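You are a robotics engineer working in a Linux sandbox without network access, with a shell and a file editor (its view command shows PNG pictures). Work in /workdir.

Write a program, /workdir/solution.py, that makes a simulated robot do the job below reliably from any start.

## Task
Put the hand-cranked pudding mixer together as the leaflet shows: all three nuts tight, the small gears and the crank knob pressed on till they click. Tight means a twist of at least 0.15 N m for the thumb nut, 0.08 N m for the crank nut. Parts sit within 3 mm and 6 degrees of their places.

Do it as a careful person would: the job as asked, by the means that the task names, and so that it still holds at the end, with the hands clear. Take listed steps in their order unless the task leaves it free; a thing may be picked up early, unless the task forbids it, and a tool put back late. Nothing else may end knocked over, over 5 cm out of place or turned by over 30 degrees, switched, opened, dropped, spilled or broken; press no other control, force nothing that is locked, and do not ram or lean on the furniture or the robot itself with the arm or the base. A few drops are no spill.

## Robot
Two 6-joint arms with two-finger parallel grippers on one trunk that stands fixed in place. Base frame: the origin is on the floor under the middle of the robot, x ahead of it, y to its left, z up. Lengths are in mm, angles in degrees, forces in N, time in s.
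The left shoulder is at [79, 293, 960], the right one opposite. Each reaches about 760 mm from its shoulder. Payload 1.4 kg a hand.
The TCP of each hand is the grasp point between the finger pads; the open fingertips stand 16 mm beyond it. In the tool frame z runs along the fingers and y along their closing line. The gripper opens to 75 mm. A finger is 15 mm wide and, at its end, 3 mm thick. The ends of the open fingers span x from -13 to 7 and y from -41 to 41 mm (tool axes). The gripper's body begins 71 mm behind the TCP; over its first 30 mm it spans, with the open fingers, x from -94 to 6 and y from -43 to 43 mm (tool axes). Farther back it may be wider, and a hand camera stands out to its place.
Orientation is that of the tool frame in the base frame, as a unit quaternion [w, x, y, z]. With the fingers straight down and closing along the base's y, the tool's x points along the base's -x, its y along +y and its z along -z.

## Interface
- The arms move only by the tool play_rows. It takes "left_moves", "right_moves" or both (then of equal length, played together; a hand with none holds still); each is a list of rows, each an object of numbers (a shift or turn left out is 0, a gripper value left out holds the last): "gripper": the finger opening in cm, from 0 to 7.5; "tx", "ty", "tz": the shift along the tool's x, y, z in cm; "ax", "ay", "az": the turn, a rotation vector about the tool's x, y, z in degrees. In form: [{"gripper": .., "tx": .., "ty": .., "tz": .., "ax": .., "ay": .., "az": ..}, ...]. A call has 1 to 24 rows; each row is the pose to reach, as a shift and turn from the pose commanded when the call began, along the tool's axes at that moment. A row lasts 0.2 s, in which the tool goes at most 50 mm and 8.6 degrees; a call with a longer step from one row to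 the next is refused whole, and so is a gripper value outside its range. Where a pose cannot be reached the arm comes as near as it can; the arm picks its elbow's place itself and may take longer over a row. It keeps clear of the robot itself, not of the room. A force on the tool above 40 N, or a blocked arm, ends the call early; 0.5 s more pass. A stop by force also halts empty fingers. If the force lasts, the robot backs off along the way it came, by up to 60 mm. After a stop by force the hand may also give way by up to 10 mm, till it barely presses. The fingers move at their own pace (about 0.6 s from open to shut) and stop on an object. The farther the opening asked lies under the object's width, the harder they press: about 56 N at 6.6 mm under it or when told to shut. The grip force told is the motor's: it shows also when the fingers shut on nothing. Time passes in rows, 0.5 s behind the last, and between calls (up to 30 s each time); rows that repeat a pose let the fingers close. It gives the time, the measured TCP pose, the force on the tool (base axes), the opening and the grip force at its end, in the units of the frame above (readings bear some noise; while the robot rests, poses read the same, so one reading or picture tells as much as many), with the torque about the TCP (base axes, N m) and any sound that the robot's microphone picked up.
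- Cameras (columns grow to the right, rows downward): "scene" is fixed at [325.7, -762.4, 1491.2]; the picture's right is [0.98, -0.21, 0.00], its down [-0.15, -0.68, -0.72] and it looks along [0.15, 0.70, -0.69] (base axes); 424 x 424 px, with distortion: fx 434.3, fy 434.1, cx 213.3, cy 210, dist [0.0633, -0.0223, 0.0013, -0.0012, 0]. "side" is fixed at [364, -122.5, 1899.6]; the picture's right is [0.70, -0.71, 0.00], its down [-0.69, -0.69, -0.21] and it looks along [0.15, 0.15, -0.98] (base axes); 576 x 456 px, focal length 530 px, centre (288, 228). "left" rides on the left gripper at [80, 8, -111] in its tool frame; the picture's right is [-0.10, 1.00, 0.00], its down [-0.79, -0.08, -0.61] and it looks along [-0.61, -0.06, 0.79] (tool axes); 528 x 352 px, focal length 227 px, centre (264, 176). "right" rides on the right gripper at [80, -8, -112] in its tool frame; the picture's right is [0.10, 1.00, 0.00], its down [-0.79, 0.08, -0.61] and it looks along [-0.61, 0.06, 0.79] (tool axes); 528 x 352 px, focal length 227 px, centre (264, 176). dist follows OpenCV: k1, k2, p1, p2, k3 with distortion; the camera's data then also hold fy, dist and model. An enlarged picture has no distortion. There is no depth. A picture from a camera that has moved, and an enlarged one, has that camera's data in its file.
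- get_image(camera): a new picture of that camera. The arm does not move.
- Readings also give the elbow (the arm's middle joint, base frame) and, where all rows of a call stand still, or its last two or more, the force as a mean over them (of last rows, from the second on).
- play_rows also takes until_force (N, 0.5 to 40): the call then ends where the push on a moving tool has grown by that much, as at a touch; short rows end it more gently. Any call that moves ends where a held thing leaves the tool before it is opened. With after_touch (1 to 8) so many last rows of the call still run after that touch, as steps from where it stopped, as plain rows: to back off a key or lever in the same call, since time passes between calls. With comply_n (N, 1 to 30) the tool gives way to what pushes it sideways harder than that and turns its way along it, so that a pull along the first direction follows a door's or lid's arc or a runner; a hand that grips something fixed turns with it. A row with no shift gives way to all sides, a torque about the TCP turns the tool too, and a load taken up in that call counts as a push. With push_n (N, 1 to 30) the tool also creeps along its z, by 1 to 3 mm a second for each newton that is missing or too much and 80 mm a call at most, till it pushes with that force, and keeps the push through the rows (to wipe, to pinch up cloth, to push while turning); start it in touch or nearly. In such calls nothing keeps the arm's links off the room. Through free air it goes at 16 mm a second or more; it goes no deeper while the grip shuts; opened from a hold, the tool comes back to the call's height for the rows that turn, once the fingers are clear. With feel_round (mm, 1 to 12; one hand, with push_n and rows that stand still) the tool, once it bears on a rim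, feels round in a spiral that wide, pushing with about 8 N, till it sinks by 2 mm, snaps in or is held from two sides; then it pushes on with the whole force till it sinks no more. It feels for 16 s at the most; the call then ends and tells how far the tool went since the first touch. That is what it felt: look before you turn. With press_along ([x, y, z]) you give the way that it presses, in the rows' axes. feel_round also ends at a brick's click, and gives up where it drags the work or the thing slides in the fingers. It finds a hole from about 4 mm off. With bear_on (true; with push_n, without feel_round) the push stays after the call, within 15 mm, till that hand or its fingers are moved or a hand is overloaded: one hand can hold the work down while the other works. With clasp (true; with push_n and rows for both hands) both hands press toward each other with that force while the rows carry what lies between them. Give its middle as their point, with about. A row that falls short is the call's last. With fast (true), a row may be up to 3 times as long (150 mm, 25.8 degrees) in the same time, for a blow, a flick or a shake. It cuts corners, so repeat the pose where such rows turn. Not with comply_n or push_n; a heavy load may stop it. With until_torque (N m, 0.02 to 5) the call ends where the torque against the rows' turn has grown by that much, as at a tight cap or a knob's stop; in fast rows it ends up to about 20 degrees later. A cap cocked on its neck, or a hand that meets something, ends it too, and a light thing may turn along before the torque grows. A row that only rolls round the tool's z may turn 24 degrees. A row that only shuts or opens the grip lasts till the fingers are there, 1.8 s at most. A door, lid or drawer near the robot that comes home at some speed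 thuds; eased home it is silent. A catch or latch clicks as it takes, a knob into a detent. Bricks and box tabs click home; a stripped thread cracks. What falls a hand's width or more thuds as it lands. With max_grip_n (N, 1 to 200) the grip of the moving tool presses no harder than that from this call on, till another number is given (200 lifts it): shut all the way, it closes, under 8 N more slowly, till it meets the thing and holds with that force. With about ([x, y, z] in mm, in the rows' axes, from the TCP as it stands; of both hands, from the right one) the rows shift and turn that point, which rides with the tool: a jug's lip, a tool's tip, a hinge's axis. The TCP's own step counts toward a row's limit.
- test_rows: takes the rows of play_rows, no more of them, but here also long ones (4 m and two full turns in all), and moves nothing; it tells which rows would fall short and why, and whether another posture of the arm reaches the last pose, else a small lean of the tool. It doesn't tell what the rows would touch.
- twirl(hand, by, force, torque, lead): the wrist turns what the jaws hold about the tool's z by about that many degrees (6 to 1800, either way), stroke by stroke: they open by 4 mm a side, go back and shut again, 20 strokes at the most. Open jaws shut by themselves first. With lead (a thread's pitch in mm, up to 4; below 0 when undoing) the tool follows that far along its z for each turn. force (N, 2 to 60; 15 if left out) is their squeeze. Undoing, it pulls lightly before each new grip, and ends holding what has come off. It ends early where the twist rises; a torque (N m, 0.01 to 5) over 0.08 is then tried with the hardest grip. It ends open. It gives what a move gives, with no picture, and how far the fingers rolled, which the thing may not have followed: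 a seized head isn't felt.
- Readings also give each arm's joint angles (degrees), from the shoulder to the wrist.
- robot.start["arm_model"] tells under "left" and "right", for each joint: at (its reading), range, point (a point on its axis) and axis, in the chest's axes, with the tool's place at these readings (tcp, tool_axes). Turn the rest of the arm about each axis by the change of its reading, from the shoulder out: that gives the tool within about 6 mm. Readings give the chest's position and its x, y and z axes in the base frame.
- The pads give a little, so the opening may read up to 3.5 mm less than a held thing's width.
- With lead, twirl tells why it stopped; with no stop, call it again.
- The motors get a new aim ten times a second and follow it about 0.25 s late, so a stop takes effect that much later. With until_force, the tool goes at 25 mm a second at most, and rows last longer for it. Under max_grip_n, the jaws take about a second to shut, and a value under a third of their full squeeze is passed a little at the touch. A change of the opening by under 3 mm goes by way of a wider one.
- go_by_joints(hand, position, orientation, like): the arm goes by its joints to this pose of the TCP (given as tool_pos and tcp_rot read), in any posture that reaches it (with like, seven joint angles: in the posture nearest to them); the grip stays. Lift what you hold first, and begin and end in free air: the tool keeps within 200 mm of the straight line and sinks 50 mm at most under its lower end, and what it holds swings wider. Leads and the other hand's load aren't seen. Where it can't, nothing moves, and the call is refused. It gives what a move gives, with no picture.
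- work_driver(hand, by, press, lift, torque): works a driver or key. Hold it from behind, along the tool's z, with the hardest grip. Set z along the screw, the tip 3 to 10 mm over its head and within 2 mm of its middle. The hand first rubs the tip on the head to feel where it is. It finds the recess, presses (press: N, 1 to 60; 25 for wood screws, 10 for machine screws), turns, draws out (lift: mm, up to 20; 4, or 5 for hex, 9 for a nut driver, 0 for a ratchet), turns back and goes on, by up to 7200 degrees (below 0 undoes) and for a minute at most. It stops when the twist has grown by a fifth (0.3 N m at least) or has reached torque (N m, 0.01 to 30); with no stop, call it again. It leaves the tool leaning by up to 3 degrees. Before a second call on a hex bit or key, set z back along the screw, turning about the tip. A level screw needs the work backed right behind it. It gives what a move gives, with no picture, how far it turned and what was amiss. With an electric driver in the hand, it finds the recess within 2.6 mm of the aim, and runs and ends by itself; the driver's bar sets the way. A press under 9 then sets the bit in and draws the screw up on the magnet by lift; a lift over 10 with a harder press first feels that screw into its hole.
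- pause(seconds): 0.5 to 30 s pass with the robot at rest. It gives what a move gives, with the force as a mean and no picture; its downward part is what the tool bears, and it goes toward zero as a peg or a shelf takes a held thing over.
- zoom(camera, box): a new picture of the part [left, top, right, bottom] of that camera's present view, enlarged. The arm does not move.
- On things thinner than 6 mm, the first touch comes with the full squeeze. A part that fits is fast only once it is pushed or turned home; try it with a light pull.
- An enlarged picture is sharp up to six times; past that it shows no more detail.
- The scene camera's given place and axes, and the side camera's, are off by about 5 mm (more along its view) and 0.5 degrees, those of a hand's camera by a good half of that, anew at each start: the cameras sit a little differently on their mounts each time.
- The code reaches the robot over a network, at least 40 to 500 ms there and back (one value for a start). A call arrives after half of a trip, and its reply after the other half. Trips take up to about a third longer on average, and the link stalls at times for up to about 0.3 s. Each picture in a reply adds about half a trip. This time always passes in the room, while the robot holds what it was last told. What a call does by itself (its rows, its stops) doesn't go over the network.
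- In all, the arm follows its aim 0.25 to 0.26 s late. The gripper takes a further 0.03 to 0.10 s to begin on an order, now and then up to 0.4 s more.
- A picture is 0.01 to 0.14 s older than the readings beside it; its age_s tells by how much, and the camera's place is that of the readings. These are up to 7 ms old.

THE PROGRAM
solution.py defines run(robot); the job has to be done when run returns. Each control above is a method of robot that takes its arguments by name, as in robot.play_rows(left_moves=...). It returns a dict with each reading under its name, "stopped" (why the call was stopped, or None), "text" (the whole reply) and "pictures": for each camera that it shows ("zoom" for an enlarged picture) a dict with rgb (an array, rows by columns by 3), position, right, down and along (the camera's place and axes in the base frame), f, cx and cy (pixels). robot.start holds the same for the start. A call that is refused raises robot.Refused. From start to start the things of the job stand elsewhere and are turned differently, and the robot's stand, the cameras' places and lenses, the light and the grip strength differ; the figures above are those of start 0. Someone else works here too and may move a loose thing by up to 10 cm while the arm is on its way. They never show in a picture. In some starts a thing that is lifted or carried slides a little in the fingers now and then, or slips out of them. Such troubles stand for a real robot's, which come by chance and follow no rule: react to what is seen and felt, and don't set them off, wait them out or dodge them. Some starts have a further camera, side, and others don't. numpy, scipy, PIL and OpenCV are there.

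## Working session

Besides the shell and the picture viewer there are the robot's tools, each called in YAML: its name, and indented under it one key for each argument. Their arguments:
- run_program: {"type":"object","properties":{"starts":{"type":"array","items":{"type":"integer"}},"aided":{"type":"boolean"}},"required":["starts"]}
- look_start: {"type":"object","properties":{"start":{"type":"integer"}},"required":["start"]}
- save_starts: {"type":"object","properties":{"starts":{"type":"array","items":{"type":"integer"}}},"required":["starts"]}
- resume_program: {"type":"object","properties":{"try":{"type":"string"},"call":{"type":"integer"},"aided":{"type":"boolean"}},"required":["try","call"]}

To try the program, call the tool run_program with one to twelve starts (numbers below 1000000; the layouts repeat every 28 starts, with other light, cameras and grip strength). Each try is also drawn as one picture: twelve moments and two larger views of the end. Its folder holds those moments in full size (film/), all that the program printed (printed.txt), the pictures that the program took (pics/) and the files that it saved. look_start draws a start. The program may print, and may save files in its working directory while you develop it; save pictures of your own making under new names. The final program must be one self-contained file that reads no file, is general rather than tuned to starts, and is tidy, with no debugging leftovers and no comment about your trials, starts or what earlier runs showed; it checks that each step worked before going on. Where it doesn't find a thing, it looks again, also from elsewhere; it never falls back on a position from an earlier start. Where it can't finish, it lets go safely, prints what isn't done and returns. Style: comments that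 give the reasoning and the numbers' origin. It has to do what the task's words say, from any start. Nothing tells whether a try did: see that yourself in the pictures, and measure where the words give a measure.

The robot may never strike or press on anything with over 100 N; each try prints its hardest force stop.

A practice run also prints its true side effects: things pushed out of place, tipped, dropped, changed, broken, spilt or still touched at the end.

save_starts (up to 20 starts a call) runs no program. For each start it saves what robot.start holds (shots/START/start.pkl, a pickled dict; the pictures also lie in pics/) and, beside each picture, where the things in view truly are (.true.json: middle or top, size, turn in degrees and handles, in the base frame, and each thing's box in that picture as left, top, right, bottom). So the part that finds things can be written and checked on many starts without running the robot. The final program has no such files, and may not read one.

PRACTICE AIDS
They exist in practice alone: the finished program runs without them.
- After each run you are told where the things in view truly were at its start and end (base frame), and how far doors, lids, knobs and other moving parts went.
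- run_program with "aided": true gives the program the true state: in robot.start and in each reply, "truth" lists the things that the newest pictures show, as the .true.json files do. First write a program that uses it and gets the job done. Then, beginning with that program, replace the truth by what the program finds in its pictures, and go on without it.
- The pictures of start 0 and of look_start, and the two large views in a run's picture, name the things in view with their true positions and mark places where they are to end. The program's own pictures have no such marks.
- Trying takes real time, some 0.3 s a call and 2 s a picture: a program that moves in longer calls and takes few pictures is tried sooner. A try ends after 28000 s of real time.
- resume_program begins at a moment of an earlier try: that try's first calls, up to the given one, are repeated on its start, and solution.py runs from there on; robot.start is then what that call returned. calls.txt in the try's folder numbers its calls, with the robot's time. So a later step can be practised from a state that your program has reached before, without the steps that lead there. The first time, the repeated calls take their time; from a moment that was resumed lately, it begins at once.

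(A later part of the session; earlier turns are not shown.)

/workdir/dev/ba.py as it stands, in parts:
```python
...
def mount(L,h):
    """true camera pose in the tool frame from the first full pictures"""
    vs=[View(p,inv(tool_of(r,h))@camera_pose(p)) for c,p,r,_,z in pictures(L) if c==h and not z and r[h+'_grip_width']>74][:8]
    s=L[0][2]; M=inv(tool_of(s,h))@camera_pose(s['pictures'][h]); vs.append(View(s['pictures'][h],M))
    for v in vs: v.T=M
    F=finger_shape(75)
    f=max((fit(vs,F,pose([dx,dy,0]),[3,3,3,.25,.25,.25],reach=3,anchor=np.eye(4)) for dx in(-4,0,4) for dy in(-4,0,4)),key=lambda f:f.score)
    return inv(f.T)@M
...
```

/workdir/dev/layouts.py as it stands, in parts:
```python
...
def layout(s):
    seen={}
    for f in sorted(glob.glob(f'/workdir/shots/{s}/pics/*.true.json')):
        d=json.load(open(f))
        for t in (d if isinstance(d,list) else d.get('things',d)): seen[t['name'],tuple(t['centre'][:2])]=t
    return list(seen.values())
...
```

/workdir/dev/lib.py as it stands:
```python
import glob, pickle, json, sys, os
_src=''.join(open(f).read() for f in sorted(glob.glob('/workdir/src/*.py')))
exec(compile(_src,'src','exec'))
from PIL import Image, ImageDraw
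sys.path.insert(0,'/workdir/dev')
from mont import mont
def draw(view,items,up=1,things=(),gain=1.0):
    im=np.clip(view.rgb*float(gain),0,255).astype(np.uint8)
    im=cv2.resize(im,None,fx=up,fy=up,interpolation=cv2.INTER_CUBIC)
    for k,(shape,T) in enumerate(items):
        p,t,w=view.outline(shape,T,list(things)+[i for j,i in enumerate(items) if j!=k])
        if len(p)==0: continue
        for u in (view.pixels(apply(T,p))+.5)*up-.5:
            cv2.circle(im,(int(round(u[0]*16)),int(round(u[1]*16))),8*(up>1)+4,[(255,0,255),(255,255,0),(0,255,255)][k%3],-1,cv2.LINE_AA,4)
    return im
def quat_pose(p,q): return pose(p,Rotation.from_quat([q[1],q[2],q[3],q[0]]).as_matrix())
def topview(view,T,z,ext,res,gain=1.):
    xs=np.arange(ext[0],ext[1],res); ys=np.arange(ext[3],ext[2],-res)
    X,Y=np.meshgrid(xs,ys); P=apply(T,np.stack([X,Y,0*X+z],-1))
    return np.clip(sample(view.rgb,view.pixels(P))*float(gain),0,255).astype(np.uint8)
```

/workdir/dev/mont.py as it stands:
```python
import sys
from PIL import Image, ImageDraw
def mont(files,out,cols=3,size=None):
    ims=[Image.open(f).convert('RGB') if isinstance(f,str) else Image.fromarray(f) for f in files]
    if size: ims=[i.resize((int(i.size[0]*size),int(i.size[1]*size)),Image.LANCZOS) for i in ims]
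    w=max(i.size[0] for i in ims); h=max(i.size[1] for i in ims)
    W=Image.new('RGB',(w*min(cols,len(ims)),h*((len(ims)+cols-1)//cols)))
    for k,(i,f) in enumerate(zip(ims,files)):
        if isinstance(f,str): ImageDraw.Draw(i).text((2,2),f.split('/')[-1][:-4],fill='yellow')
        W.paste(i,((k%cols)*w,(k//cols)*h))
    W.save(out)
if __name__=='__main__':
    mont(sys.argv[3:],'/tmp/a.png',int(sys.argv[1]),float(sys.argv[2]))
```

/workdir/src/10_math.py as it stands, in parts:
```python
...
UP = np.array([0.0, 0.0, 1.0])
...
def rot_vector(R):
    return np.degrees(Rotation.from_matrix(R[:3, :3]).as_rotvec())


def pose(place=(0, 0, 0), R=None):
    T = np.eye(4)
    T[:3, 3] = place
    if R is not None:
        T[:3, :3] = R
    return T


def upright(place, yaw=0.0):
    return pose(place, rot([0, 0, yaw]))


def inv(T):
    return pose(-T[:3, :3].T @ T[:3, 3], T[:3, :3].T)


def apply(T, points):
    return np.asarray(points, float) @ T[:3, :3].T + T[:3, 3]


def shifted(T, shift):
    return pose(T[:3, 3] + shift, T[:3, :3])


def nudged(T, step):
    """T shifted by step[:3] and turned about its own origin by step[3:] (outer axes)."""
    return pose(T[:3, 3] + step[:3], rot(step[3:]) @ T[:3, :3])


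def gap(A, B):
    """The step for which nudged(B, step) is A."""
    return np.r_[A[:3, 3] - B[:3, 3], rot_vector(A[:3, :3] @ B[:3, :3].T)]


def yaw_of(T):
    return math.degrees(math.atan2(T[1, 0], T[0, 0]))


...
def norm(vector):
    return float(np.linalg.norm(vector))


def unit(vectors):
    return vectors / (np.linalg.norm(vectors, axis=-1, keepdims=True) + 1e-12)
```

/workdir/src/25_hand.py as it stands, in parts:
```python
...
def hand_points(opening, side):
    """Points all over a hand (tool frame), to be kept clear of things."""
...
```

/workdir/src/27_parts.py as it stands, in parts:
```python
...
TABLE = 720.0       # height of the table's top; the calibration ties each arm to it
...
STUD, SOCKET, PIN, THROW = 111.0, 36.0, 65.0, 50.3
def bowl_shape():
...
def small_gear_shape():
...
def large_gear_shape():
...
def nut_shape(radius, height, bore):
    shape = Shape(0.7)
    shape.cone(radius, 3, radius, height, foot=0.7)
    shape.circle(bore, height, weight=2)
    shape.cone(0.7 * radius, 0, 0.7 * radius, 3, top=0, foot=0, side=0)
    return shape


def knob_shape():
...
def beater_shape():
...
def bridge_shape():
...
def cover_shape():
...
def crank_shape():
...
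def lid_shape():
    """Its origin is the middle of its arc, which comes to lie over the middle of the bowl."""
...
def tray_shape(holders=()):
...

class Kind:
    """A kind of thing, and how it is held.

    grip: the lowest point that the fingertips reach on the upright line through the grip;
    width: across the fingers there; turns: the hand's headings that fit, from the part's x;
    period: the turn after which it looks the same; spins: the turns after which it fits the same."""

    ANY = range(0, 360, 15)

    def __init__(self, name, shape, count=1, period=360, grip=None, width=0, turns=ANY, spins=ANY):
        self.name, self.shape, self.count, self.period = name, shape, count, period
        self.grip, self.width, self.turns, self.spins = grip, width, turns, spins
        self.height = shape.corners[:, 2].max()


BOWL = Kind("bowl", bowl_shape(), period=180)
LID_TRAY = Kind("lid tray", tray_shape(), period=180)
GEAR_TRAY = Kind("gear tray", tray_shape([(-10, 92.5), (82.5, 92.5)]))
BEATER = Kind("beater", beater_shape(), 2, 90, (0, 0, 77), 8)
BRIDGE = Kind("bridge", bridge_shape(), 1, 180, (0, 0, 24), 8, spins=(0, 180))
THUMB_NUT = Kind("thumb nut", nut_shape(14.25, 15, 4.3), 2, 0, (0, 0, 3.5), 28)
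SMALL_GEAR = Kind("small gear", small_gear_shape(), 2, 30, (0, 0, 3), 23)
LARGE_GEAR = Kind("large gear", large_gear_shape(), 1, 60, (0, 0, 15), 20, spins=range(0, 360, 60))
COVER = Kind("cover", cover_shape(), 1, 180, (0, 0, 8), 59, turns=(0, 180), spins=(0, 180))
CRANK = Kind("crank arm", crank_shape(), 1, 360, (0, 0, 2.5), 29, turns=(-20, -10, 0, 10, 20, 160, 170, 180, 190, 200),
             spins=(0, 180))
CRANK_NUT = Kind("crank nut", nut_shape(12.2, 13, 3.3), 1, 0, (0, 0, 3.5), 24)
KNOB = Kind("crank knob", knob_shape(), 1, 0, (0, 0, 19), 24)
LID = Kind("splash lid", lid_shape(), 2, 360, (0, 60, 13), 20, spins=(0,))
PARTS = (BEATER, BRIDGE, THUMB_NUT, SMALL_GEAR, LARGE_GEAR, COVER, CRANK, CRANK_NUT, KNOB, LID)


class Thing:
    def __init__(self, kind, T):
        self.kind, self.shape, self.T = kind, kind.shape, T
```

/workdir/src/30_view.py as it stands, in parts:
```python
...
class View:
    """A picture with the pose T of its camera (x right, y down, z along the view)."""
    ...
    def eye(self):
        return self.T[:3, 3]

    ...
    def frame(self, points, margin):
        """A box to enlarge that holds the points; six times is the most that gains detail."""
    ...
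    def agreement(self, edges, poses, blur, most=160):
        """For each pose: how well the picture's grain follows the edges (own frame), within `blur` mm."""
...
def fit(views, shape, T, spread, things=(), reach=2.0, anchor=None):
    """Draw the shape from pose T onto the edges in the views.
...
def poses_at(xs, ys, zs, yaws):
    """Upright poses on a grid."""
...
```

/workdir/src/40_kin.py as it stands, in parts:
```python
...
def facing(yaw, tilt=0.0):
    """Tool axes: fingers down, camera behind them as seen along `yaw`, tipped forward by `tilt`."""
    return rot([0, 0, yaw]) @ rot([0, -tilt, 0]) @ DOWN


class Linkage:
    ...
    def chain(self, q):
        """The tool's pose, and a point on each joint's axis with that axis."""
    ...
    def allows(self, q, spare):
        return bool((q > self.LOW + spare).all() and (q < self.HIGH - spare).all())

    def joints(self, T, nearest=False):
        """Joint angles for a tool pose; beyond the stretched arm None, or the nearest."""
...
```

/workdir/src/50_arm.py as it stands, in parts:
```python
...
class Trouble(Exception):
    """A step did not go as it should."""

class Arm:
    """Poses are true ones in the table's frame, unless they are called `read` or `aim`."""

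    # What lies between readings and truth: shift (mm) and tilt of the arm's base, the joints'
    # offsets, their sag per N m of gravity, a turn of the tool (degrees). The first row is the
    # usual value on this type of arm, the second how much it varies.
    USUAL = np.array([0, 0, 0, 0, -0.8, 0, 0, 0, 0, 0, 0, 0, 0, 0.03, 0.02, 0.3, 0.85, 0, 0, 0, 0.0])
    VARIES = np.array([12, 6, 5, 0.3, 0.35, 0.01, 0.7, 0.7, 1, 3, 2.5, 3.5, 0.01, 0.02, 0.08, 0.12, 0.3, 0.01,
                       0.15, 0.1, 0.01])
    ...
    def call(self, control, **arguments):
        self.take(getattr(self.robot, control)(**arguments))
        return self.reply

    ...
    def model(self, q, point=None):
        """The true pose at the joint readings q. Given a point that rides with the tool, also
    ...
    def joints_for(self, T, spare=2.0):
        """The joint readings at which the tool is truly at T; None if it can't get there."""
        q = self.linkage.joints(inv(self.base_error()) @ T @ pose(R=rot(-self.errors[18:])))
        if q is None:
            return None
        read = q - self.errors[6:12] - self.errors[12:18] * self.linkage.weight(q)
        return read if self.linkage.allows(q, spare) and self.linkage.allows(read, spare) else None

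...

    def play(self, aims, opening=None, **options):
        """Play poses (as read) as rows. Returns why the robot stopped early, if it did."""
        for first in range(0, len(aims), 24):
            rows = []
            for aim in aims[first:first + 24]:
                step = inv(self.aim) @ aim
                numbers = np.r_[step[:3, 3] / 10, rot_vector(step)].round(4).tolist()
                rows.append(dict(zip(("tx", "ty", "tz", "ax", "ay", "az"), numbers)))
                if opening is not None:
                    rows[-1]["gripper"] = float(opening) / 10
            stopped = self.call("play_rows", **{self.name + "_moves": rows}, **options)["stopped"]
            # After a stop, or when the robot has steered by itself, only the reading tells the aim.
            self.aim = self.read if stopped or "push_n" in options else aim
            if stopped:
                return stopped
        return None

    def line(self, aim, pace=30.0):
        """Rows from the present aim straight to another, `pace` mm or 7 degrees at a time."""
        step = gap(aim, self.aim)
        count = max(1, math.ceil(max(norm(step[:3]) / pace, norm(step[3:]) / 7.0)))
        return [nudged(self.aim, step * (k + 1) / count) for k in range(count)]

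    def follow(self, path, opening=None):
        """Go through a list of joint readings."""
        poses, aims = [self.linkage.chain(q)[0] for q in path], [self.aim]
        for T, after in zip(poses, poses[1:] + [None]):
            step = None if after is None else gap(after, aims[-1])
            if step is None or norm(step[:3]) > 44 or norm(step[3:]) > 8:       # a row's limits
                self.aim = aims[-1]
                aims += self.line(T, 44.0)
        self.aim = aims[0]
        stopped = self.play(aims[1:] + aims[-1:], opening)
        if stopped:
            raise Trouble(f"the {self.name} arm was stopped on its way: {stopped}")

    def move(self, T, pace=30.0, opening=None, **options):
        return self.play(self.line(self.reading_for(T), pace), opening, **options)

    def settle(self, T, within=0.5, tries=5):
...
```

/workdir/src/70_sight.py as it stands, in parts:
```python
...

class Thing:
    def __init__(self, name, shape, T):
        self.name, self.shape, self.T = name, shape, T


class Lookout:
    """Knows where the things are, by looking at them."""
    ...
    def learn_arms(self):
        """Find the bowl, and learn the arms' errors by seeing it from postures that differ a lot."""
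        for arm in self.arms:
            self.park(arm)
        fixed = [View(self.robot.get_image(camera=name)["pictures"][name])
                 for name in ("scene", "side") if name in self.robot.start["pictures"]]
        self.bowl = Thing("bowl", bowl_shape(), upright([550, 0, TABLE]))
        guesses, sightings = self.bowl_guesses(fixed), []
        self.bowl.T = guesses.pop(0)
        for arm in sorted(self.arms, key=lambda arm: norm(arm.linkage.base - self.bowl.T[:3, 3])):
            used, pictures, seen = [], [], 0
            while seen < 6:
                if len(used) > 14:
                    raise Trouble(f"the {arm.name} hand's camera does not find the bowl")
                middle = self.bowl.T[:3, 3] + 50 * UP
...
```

```bash
cd /workdir; cat > src/60_room.py <<'E'
# ======================================================================================
# Keeping clear: a height map of the table, and ways and viewpoints over it
# ======================================================================================

class Relief:
    """Heights of the things on the table, over a `level` that holds wherever nothing is known."""

    CELL, CORNER, CELLS = 2.0, np.array([0, -1000]), np.array([500, 1000])

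    def __init__(self, things=(), level=TABLE):
        self.heights = {0: np.full(self.CELLS, level, np.float32)}
        solids = [apply(thing.T, corners) for thing in things for corners in thing.shape.hulls]
        for corners in sorted(solids, key=lambda corners: corners[:, 2].max()):
            outline = cv2.convexHull(self.cells(corners)[:, ::-1].astype(np.int32))
            cv2.fillConvexPoly(self.heights[0], outline, max(level, float(corners[:, 2].max())))

    def cells(self, points):
        return np.clip(np.round((points[..., :2] - self.CORNER) / self.CELL), 0, self.CELLS - 1).astype(int)

    def under(self, points, beside=0):
        """The greatest height within `beside` mm of each point."""
        if beside not in self.heights:
            width = 2 * round(beside / self.CELL) + 1
            disc = cv2.getStructuringElement(cv2.MORPH_ELLIPSE, (width, width))
            self.heights[beside] = cv2.dilate(self.heights[0], disc)
        cells = self.cells(points)
        return self.heights[beside][cells[..., 0], cells[..., 1]]

    def room(self, points, beside):
        """The least height of the points over what lies within `beside` mm of them."""
        return float((points[..., 2] - self.under(points, beside)).min())


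def in_own_way(arm, points):
    """Whether a hand there comes too near the robot's stand, its trunk or the arm's own foot.

    The numbers bound the poses that test_rows turns down."""
    x, y, z = points.T
    foot = np.hypot(x - arm.linkage.base[0], y - arm.linkage.base[1]) < 95
    return bool((((z < 875) & (x < 205)) | foot | ((y * arm.side < 150) & (x < 130))).any())


def body_of(arm, opening=None):
    """Points on the hand and what it holds, in the tool's frame."""
    points = hand_points(round(arm.opening if opening is None else opening), arm.side)
    return np.r_[points, apply(arm.hold, arm.held.shape.corners)] if arm.held else points


def straight(arm, A, B):
    """Joint readings along the straight line from pose A to pose B; None if it leaves the reach."""
    step = gap(B, A)
    count = math.ceil(max(norm(step[:3]) / 6, norm(step[3:]) / 2, 1))
    path = [arm.joints_for(nudged(A, step * k / count), spare=0.0) for k in range(count + 1)]
    return None if any(q is None for q in path) else path


def swing(a, b):
    """Joint readings from a to b, all joints moving evenly."""
    return list(np.linspace(a, b, math.ceil(np.abs(b - a).max() / 1.2) + 2))


def raised(arm, T, height):
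    """Pose T lifted to that height, and drawn in toward the arm's base as far as its reach asks."""
    inward = unit((arm.linkage.base - T[:3, 3]) * [1, 1, 0])
    lift = max(height - T[2, 3], 0.0)
    for share in (0, 0.15, 0.3, 0.6, 1.0):
        high = shifted(T, lift * (UP + share * inward))
        if arm.joints_for(high, spare=0.5) is not None:
            return high
    return T


def way_to(arm, T, relief, margin, opening=None):
    """Three legs of joint readings that lead to pose T: up, across and down, as low as the margin allows.

    Leaving and arriving, the hand may be nearer than the margin, but no nearer than it ends up."""
    start, body = arm.T, body_of(arm, max(arm.opening, opening or 0))

    def room(path, beside):
        places = [apply(arm.model(q), body) for q in path[::3] + path[-1:]]
        if any(in_own_way(arm, points) for points in places[1:-1]):
            return -math.inf
        return min(relief.room(points, beside) for points in places)

    # Where the even swing passes too near the robot, a stop halfway with the elbow opened helps.
    for bulge in (0, 25):
        for height in [-1000] + [max(start[2, 3], T[2, 3]) + more for more in (0, 20, 45, 80, 120, 180, 250)]:
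            up, down = straight(arm, start, raised(arm, start, height)), straight(arm, raised(arm, T, height), T)
            if up is None:      # at the very edge of the reach
                up = [arm.linkage.joints(arm.read, nearest=True)]
            if down is None:
                continue
            halfway = (up[-1] + down[0]) / 2 + bulge * np.array([0, 0.5, -1, 0.3, 0, 0])
            across = swing(up[-1], halfway) + swing(halfway, down[0])
            if (arm.linkage.allows(halfway, 0) and room(across, 14) > margin
                    and room(up, 2) > min(room(up[:1], 2) - 1, 4) and room(down, 2) > min(room(down[-1:], 2) - 1, 4)):
                return up, across, down
    raise Trouble(f"the {arm.name} arm has no clear way to {T[:3, 3].round()}")


def viewpoints(arm, point, distances, relief, margin, furthest):
    """Clear poses, as (pose, joints, turn, tilt), whose camera sees the point past the fingertips.

    No part of the hand goes beyond x = `furthest`, behind which the leaflet stands."""
    out = point - arm.linkage.base
    body, found = body_of(arm), []
    for distance in distances:
        # The fingers hide the lower half of the picture; this ray is the middle of the upper half.
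        seen = arm.mount[:3, 3] + distance * np.array([-0.34, 0, 0.94])
        for turn in (0, -25, 25, -50, 50, -75, 75, -100, 100):
            for tilt in (0, -15, 15, 30, 45):
                R = facing(math.degrees(math.atan2(out[1], out[0])) + turn, tilt)
                T = pose(point - R @ seen, R)
                q = arm.joints_for(T, spare=6.0)
                # Nearer than 220 mm to the trunk, or far across it, the other arm would be in the way.
                if q is not None and T[0, 3] > 220 and -75 < q[0] * arm.side < 80:
                    points = apply(T, body)
                    if relief.room(points, 14) > margin and points[:, 0].max() < furthest and not in_own_way(arm, points):
                        found.append((T, q, turn, tilt))
    return found


E
cat > src/65_plan.py <<'E'
# ======================================================================================
# Planning: which hand takes a part how, so that it can also put it where it belongs
# ======================================================================================

GAPE = 14.0     # so much wider than a part the fingers are opened next to it


def gape(kind):
    return min(kind.width + GAPE, 75.0)


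class Grip:
    """A way to hold a part: `hold` is its pose in the tool's frame."""

    def __init__(self, kind, turn, tilt):
        self.kind, self.tilt = kind, tilt
        # A fingertip is a wedge whose end spans x = -4 to 6 at z = 15 to 16. The grip's upright
        # line leaves by that end, and the corner at x = 6 is the lowest point.
        s, c = math.sin(math.radians(tilt)), math.cos(math.radians(tilt))
        tip = np.array([1 + 2.5 * s, 0, 15])
        R = facing(turn, tilt)
        self.hold = inv(pose(kind.grip + ((5.8 - tip[0]) * s + c) * UP - R @ tip, R))


@functools.lru_cache(None)
def grips_of(kind):
    """The grips in which the hand is clear of the part itself. Beyond 56 degrees of tilt the
    camera hangs lower than any part."""
    thing = Thing(kind, upright([500, 0, TABLE]))
    relief, points = Relief([thing], 0), hand_points(round(gape(kind)), 1)
    grips = [Grip(kind, turn, tilt) for tilt in (0, 10, 20, 30, 38, 45, 50, 53, 56) for turn in kind.turns]
    return [grip for grip in grips if relief.room(apply(thing.T @ inv(grip.hold), points), 2) > 1]


def hover_over(arm, T, rise):
    """Where the hand waits and looks before it goes to pose T round a part: at least `rise` mm
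    higher, and drawn back along the fingers if it must be."""
    for back in (0.0, 0.5, 1.0):
        way = (1 - back) * UP - back * T[:3, 2]
        hover = shifted(T, rise * way / way[2])
        if arm.joints_for(hover) is not None:
            return hover
    return None


def strain(arm, T, opening, relief):
    """How awkward a pose of the hand is: 0 if not at all, None if it is out of the question."""
    q = arm.joints_for(T, spare=2.5)
    if q is None or not -80 < q[0] * arm.side < 85:
        return None
    hand = hand_points(round(opening), arm.side)
    points, tips = apply(T, hand), hand[:, 2] > -25
    if relief.room(points[tips], 2) < 1 or relief.room(points[~tips], 6) < 3 or in_own_way(arm, points):
        return None
    cramped = sum(relief.room(points[tips], beside) < 1 or relief.room(points[~tips], 2 * beside + 4) < 7
                  for beside in (4, 8))
    spare = min((q - arm.linkage.LOW).min(), (arm.linkage.HIGH - q).min())
    return 1.5 * cramped + max(0, 12 - spare) / 4 + abs(q[5]) / 200


class Move:
    """An arm takes a part in a grip and brings it to the pose `goal`."""

    def __init__(self, cost, arm, grip, goal=None):
        self.cost, self.arm, self.grip, self.goal = cost, arm, grip, goal


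def takings(arms, kind, T, relief, steepest=90):
    """The ways to take a part that stands at T, best first; the relief is that of all else."""
    found = []
    for arm in arms:
        for grip in grips_of(kind):
            tool = T @ inv(grip.hold)
            cost = strain(arm, tool, gape(kind), relief) if grip.tilt <= steepest else None
            if cost is not None:
                hover = hover_over(arm, tool, hover_rise(kind))
                if hover is not None and strain(arm, hover, gape(kind), relief) is not None:
                    found.append(Move(cost + grip.tilt / 12, arm, grip))
    return sorted(found, key=lambda move: move.cost)


def hover_rise(kind):
    return kind.height - kind.grip[2] + 14 if kind.height < 50 else 30.0


def bringing(takes, goals, rise, relief):
    """The best of those ways that also brings the part down on one of the goals from `rise` mm above."""
    best, tried = None, set()
    for take in takes:
        if best and best.cost <= take.cost:
            break
        if take.grip.kind.spins is Kind.ANY:      # then all headings of the hand come to the same
            if (take.arm, take.grip.tilt) in tried:
                continue
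            tried.add((take.arm, take.grip.tilt))
        for goal in goals:
            tool = goal @ inv(take.grip.hold)
            cost = strain(take.arm, tool, gape(take.grip.kind), relief)
            if cost is not None and (not best or take.cost + cost < best.cost):
                if take.arm.joints_for(shifted(tool, rise * UP)) is not None:
                    best = Move(take.cost + cost, take.arm, take.grip, goal)
    return best


def spun(seats, spins):
    return [seat @ upright([0, 0, 0], spin) for seat in seats for spin in spins]


E
python3 - <<'E'
p='/workdir/src/50_arm.py'; s=open(p).read()
a=s.index("    def play(self"); b=s.index("    def move(self")
s=s[:a]+'''    def play(self, aims, opening=None, **options):
        """Play poses (as read) as rows. Returns why the robot stopped early, if it did."""
        for first in range(0, len(aims), 24):
            rows = []
            for aim in aims[first:first + 24]:
                step = inv(self.aim) @ aim
                numbers = np.r_[step[:3, 3] / 10, rot_vector(step)].round(4).tolist()
                rows.append(dict(zip(("tx", "ty", "tz", "ax", "ay", "az"), numbers)))
                if opening is not None:
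                    rows[-1]["gripper"] = float(opening) / 10
            reply = self.call("play_rows", **{self.name + "_moves": rows}, **options)
            stopped = reply["stopped"]
            if "as far as the arm can" in reply["text"] or norm(gap(aim, self.read)[:3]) > 45:
                stopped = stopped or "a row fell short"
            # After a stop, or when the robot has steered by itself, only the reading tells the aim.
            self.aim = self.read if stopped or "push_n" in options else aim
            if stopped:
                return stopped
        return None

    def line(self, aim, pace=30.0):
        """Rows from the present aim straight to another, `pace` mm or 7.4 degrees at a time."""
        return between(self.aim, aim, pace)

    def follow(self, legs, opening=None, paces=(25, 44, 25)):
        """Go along lists of joint readings, waiting a row after each so as not to cut the corner."""
        aims = [self.aim]
        for leg, pace in zip(legs, paces):
            poses = [self.linkage.chain(q)[0] for q in leg]
            if len(between(poses[0], poses[-1], 1.0)) > 1 or leg is legs[-1]:
                for T, after in zip(poses, poses[1:] + [None]):
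                    if after is None or len(between(aims[-1], after, pace)) > 1:
                        aims += between(aims[-1], T, pace)
                aims.append(aims[-1])
        stopped = self.play(aims[1:], opening)
        if stopped:
            raise Trouble(f"the {self.name} arm was stopped on its way: {stopped}")

'''+s[b:]
s=s.replace('''class Arm:''','''def between(A, B, pace):
    """Even steps from pose A to pose B, each of at most `pace` mm and 7.4 degrees: the 24 rows of
    a call then stay under half a turn."""
    step = gap(B, A)
    count = max(1, math.ceil(max(norm(step[:3]) / pace, norm(step[3:]) / 7.4)))
    return [nudged(A, step * (k + 1) / count) for k in range(count)]


class Arm:''',1)
open(p,'w').write(s)
p='/workdir/src/70_sight.py'; s=open(p).read()
s=s.replace('''class Thing:
    def __init__(self, name, shape, T):
        self.name, self.shape, self.T = name, shape, T


''','').replace('Thing("bowl", bowl_shape(), upright([550, 0, TABLE]))','Thing(BOWL, upright([550, 0, TABLE]))')
open(p,'w').write(s)
E
cat > dev/truth.py <<'E'
NAMES={'mixer bowl':BOWL,'wire beater':BEATER,'gear bridge':BRIDGE,'large gear':LARGE_GEAR,'gear cover':COVER,'crank arm':CRANK,'splash lid':LID,'small gear':SMALL_GEAR,'thumb nut':THUMB_NUT,'crank nut':CRANK_NUT,'crank knob':KNOB,'grey lid tray':LID_TRAY,'grey gear tray':GEAR_TRAY}
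def true_thing(t,off=(0,0,0)):
    k=NAMES[t['name']]; c={CRANK:[22,0,0],LID:[0,64,0]}.get(k,[0,0,0])
    return Thing(k,upright([*(np.array(t['centre'])+off)[:2],t['foot_top_z'][0]],t['yaw'])@pose(-np.array(c,float)))
def complete(things):
    """add the tray that the truth leaves out"""
    kinds=[t.kind for t in things]; bowl=things[kinds.index(BOWL)]
    if LID_TRAY not in kinds:
        br=things[kinds.index(BRIDGE)]; things.append(Thing(LID_TRAY,upright([*apply(br.T,[0,105.5,0])[:2],TABLE],yaw_of(br.T))))
    if GEAR_TRAY not in kinds:
        things.append(Thing(GEAR_TRAY,upright([min((448,498,548),key=lambda x:abs(x+95-bowl.T[0,3])),bowl.T[1,3]-290,TABLE],-90)))
    return things
E
cat > /tmp/a.py <<'E'
import sys; sys.path.insert(0,'/workdir/dev')
from lib import *
from layouts import layout
exec(open('/workdir/dev/truth.py').read())
import time
class R: pass
for s in range(20):
    r=R(); r.start=pickle.load(open(f'/workdir/shots/{s}/start.pkl','rb')); arms=[Arm(r,'left'),Arm(r,'right')]
    th=[true_thing(t) for t in layout(s) if t['name'] in NAMES]
    k={t.kind:t for t in th}
    x=''
    if GEAR_TRAY in k: x+=f" gt-bowl {(k[GEAR_TRAY].T[:2,3]-k[BOWL].T[:2,3])} {k[GEAR_TRAY].T[0,3]}"
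    if LID_TRAY in k: x+=f" lt in bridge {gap(inv(k[BRIDGE].T)@k[LID_TRAY].T,np.eye(4))[[0,1,5]].round()}"
    th=complete(th); out=[]; t0=time.time()
    fixed=Relief([t for t in th if t.kind.grip is None])
    for t in th:
        if t.kind.grip is None: continue
        m=takings(arms,t.kind,t.T,Relief([o for o in th if o is not t]))
        if not m:
            m2=takings(arms,t.kind,t.T,fixed); out.append(f"{t.kind.name}@{t.T[:2,3].round()}:{'blocked' if m2 else 'NONE'}")
        elif m[0].cost>6: out.append(f"{t.kind.name}:{m[0].grip.tilt}/{m[0].cost:.1f}")
    print(s,x,round(time.time()-t0,1),out)
E
python3 /tmp/a.py
```

```text
0  lt in bridge [  0. 105.   0.] 2.0 ['thumb nut@[ 740. -190.]:blocked']
1  lt in bridge [  1. 105.   0.] 1.4 ['crank arm@[ 423. -351.]:NONE', 'thumb nut@[ 513. -349.]:NONE']
2  gt-bowl [-101. -295.] 448.0 1.7 ['thumb nut@[ 570. -307.]:NONE']
3  gt-bowl [-112. -282.] 448.0 2.0 []
4  lt in bridge [  -1.  -85. -179.] 1.6 ['thumb nut@[ 282. -470.]:NONE']
5  gt-bowl [ -92. -304.] 448.0 lt in bridge [  1. 105.   0.] 1.8 []
6  lt in bridge [ -1. 105.   0.] 1.7 ['thumb nut@[ 361. -293.]:NONE', 'crank nut:50/7.2']
7  gt-bowl [ -87. -292.] 548.0 2.1 []
8  gt-bowl [-100. -290.] 448.0 1.7 []
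9  gt-bowl [-100. -290.] 448.0 1.8 []
10  lt in bridge [ -1. 105.   0.] 1.6 ['large gear@[628. -30.]:blocked']
11  gt-bowl [ -54. -275.] 548.0 1.8 []
12  gt-bowl [ -93. -296.] 548.0 1.8 []
13  gt-bowl [ -82. -303.] 498.0 1.8 ['crank arm@[ 341. -452.]:NONE']
14  lt in bridge [ -0. 105.   0.] 2.0 ['crank arm@[ 370. -224.]:NONE']
15  gt-bowl [-105. -293.] 448.0 1.5 ['small gear@[ 276. -328.]:NONE']
16  lt in bridge [  0. 104.   0.] 1.9 []
17  lt in bridge [  0. 105.   0.] 1.9 []
18  lt in bridge [ -0. 105.   0.] 1.9 ['small gear:53/7.4']
19  gt-bowl [ -97. -297.] 498.0 1.9 []
```

```bash
cd /workdir; python3 - <<'E'
p='/workdir/src/27_parts.py'; s=open(p).read()
a=s.index("class Kind:"); b=s.index("class Thing:")
s=s[:a]+'''ANY = range(0, 360, 15)
ALONG = (0, 180)


class Kind:
    """A kind of thing, and how it is held.

    period: the turn after which it looks the same (0 if round); spins: those after which it fits
    the same; handles: for each, the lowest point that the fingertips reach on the upright line
    through it, its width, and the hand's headings that fit. All but the first are makeshifts."""

    def __init__(self, name, shape, count=1, period=360, spins=ANY, handles=()):
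        self.name, self.shape, self.count, self.period = name, shape, count, period
        self.spins, self.handles = spins, handles
        self.height = shape.corners[:, 2].max()


BOWL = Kind("bowl", bowl_shape(), period=180)
LID_TRAY = Kind("lid tray", tray_shape(), period=180)
GEAR_TRAY = Kind("gear tray", tray_shape([(-10, 92.5), (82.5, 92.5)]))
BEATER = Kind("beater", beater_shape(), 2, 90, ANY, [((0, 0, 77), 8, ANY)])
BRIDGE = Kind("bridge", bridge_shape(), 1, 180, ALONG, [((0, 0, 24), 8, ANY)])
THUMB_NUT = Kind("thumb nut", nut_shape(14.25, 15, 4.3), 2, 0, ANY, [((0, 0, 3.5), 28, ANY), ((0, 0, 9.2), 28, ANY)])
SMALL_GEAR = Kind("small gear", small_gear_shape(), 2, 30, ANY, [((0, 0, 3), 23, ANY), ((0, 0, 7), 23, ANY)])
LARGE_GEAR = Kind("large gear", large_gear_shape(), 1, 60, range(0, 360, 60), [((0, 0, 15), 20, ANY)])
COVER = Kind("cover", cover_shape(), 1, 180, ALONG, [((0, 0, 8), 59, ALONG), ((0, 0, 14), 59, ALONG),
                                                     ((30, 0, 14), 59, ALONG), ((-30, 0, 14), 59, ALONG)])
CRANK = Kind("crank arm", crank_shape(), 1, 360, ALONG, [((0, 0, 2.5), 29, (-15, 0, 15, 165, 180, 195)),
                                                         ((THROW, 0, 13.5), 8, ANY)])
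CRANK_NUT = Kind("crank nut", nut_shape(12.2, 13, 3.3), 1, 0, ANY, [((0, 0, 3.5), 24, ANY), ((0, 0, 9.2), 24, ANY)])
KNOB = Kind("crank knob", knob_shape(), 1, 0, ANY, [((0, 0, 19), 24, ANY)])
LID = Kind("splash lid", lid_shape(), 2, 360, (0,), [((0, 60, 13), 20, ANY)])
PARTS = (BEATER, BRIDGE, THUMB_NUT, SMALL_GEAR, LARGE_GEAR, COVER, CRANK, CRANK_NUT, KNOB, LID)


'''+s[b:]
open(p,'w').write(s)
E
cat > src/65_plan.py <<'E'
# ======================================================================================
# Planning: which hand takes a part how, so that it can also put it where it belongs
# ======================================================================================

class Grip:
    """A way to hold a part. hold: its pose in the tool's frame; gape: the opening next to it."""

    def __init__(self, kind, handle, turn, tilt, spare=14.0):
        point, self.width, _ = kind.handles[handle]
        self.kind, self.handle, self.tilt, self.gape = kind, handle, tilt, min(self.width + spare, 75.0)
        self.cost = abs(tilt) / 12 + 2.5 * (handle > 0) + 2 * (spare < 14)
        # A fingertip is a wedge whose end spans x = -4 to 6 at z = 15 to 16. The handle's upright
        # line leaves by that end, and one of these corners is the lowest point.
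        R = facing(turn, tilt)
        tip = np.array([1 + 2.5 * math.sin(math.radians(tilt)), 0, 15])
        drop = -((np.array([[5.8, 0, 16], [-3, 0, 16]]) - tip) @ R[2]).min()
        self.hold = inv(pose(point + drop * UP - R @ tip, R))
        # How high over its grip the hand waits: clear of a low part, and round a tall one's tip.
        self.rise = min(kind.height - point[2] + 14, 30.0)


@functools.lru_cache(None)
def grips_of(kind, makeshift):
    """The grips in which the hand is clear of the part itself. Beyond 56 degrees of tilt the
    camera hangs lower than any part."""
    tilts = (0, 10, 20, 30, 38, 45, 50, 53, 56)
    if makeshift:
        grips = [Grip(kind, handle, turn + more, tilt, 7.0) for handle, (_, _, turns) in enumerate(kind.handles)
                 for turn in turns for more in ((0, 7.5) if turns is ANY else (0,)) for tilt in (-24, -12) + tilts]
    else:
        grips = [Grip(kind, 0, turn, tilt) for turn in kind.handles[0][2] for tilt in tilts]
    thing = Thing(kind, upright([500, 0, TABLE]))
    relief = Relief([thing], 0)
    return [grip for grip in grips
            if relief.room(apply(thing.T @ inv(grip.hold), hand_points(round(grip.width + 16), 1)), 0) > 1]


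def hover_over(arm, T, rise):
    """Where the hand waits and looks before it goes to pose T round a part: `rise` mm higher,
    and drawn back along the fingers if it must be."""
    for back in (0.0, 0.5, 1.0):
        way = (1 - back) * UP - back * T[:3, 2]
        hover = shifted(T, rise * way / way[2])
        if arm.joints_for(hover) is not None:
            return hover
    return None


def strain(arm, T, opening, relief):
    """How awkward a pose of the hand is: 0 if not at all, None if it is out of the question."""
    q = arm.joints_for(T, spare=2.5)
    if q is None or not -80 < q[0] * arm.side < 85:
        return None
    hand = hand_points(round(opening), arm.side)
    points, tips = apply(T, hand), hand[:, 2] > -25
    if relief.room(points[tips], 0) < 1 or relief.room(points[~tips], 6) < 3 or in_own_way(arm, points):
        return None
    cramped = sum(relief.room(points[tips], beside) < 1 or relief.room(points[~tips], 2 * beside + 4) < 7
                  for beside in (2, 4, 8))
    spare = min((q - arm.linkage.LOW).min(), (arm.linkage.HIGH - q).min())
    return 1.2 * cramped + max(0, 12 - spare) / 4 + abs(q[5]) / 200


class Move:
    """An arm takes a part in a grip and brings it to the pose `goal`."""

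    def __init__(self, cost, arm, grip, goal=None):
        self.cost, self.arm, self.grip, self.goal = cost, arm, grip, goal


def takings(arms, kind, T, relief, makeshift=False):
    """The ways to take a part that stands at T, best first; the relief is that of all else."""
    found = []
    for arm in arms:
        for grip in grips_of(kind, makeshift):
            tool = T @ inv(grip.hold)
            cost = strain(arm, tool, grip.gape, relief)
            if cost is not None:
                hover = hover_over(arm, tool, grip.rise)
                if hover is not None and strain(arm, hover, grip.gape, relief) is not None:
                    found.append(Move(cost + grip.cost, arm, grip))
    return sorted(found, key=lambda move: move.cost)


def bringing(takes, goals, rise, relief):
    """The best of those ways that also brings the part down on one of the goals from `rise` mm above."""
    best, tried = None, set()
    for take in takes:
        if best and best.cost <= take.cost:
            break
        if take.grip.kind.spins is ANY:       # then all headings of the hand come to the same
            if (take.arm, take.grip.tilt) in tried:
                continue
            tried.add((take.arm, take.grip.tilt))
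        for goal in goals:
            tool = goal @ inv(take.grip.hold)
            cost = strain(take.arm, tool, take.grip.gape, relief)
            if cost is not None and (not best or take.cost + cost < best.cost):
                if take.arm.joints_for(shifted(tool, rise * UP)) is not None:
                    best = Move(take.cost + cost, take.arm, take.grip, goal)
    return best


def spun(seats, spins):
    return [seat @ upright([0, 0, 0], spin) for seat in seats for spin in spins]


E
cat > /tmp/b.py <<'E'
import sys; sys.path.insert(0,'/workdir/dev')
from lib import *
from layouts import layout
exec(open('/workdir/dev/truth.py').read())
out={}
for s in range(20):
    st=pickle.load(open(f'/workdir/shots/{s}/start.pkl','rb'))
    th=[true_thing(t) for t in layout(s) if t['name'] in NAMES]; have={t.kind for t in th}
    th=complete(th)
    for t in th:
        if t.kind in(GEAR_TRAY,LID_TRAY) and t.kind not in have:
            vs=[View(st['pictures'][n]) for n in('scene','side') if n in st['pictures']]
            if t.kind is GEAR_TRAY:
                P=poses_at([448,498,548],t.T[1,3]+np.arange(-40,41,2),[TABLE],[-90]); sc=sum(v.agreement(v.outline(t.shape,t.T),P,4) for v in vs); t.T=P[sc.argmax()]
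                print(s,t.T[:2,3],round(sc.max(),2))
            elif s in(4,11): print(s,'lid tray',t.T[:2,3])
    out[s]=[(t.kind.name,t.T) for t in th]
pickle.dump(out,open('/workdir/dev/layouts.pkl','wb'))
E
python3 /tmp/b.py
cat > /tmp/a.py <<'E'
import sys; sys.path.insert(0,'/workdir/dev')
from lib import *
import time
K={k.name:k for k in PARTS+(BOWL,LID_TRAY,GEAR_TRAY)}
class R: pass
for s,l in pickle.load(open('/workdir/dev/layouts.pkl','rb')).items():
    r=R(); r.start=pickle.load(open(f'/workdir/shots/{s}/start.pkl','rb')); arms=[Arm(r,'left'),Arm(r,'right')]
    th=[Thing(K[n],T) for n,T in l]; out=[]; t0=time.time()
    fixed=Relief([t for t in th if not t.kind.handles])
    for t in th:
        if not t.kind.handles: continue
        rel=Relief([o for o in th if o is not t]); m=takings(arms,t.kind,t.T,rel)
        if not m or m[0].cost>6:
            x=f"{t.kind.name}@{t.T[:2,3].round()}:"+(f"{m[0].grip.tilt}/{m[0].cost:.1f}" if m else '-')
            m=takings(arms,t.kind,t.T,rel,True); x+=f" mk {m[0].grip.tilt}/h{m[0].grip.handle}/{m[0].cost:.1f}" if m else ' mk -'
            if not m: x+=' blocked' if takings(arms,t.kind,t.T,fixed) else ' NONE'
            out.append(x)
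    print(s,round(time.time()-t0,1),out)
E
python3 /tmp/a.py
```

```text
0 [ 548. -194.] 1.34
1 [ 498. -200.] 1.31
4 [ 448. -456.] 0.35
6 [ 548. -295.] 1.04
10 [ 448. -148.] 1.08
11 lid tray [582.09854065 369.80506914]
14 [ 498. -153.] 0.97
16 [ 498. -241.] 0.96
17 [ 448. -244.] 1.18
18 [498. -94.] 1.25
0 2.4 ['thumb nut@[ 740. -190.]:- mk - blocked']
1 2.0 ['crank arm@[ 423. -351.]:- mk 0/h1/4.5']
2 2.3 ['thumb nut@[ 570. -307.]:45/7.6 mk 0/h1/4.8']
3 2.2 []
4 2.1 ['thumb nut@[ 282. -470.]:- mk - NONE']
5 2.1 []
6 2.6 ['crank arm@[ 429. -362.]:- mk 0/h1/4.5', 'crank nut@[734. 184.]:50/7.8 mk 50/h0/8.6']
7 2.4 []
8 2.0 []
9 2.2 []
10 2.0 ['large gear@[628. -30.]:- mk - blocked']
11 2.3 []
12 2.1 []
13 2.9 ['crank arm@[ 341. -452.]:- mk 0/h1/4.5']
14 3.2 ['crank arm@[ 370. -224.]:- mk 0/h1/4.5']
15 2.6 ['small gear@[ 276. -328.]:- mk 0/h0/5.9']
16 2.7 []
17 2.7 []
18 2.7 ['small gear@[715. -43.]:53/8.0 mk 53/h0/10.0']
19 2.5 []
```

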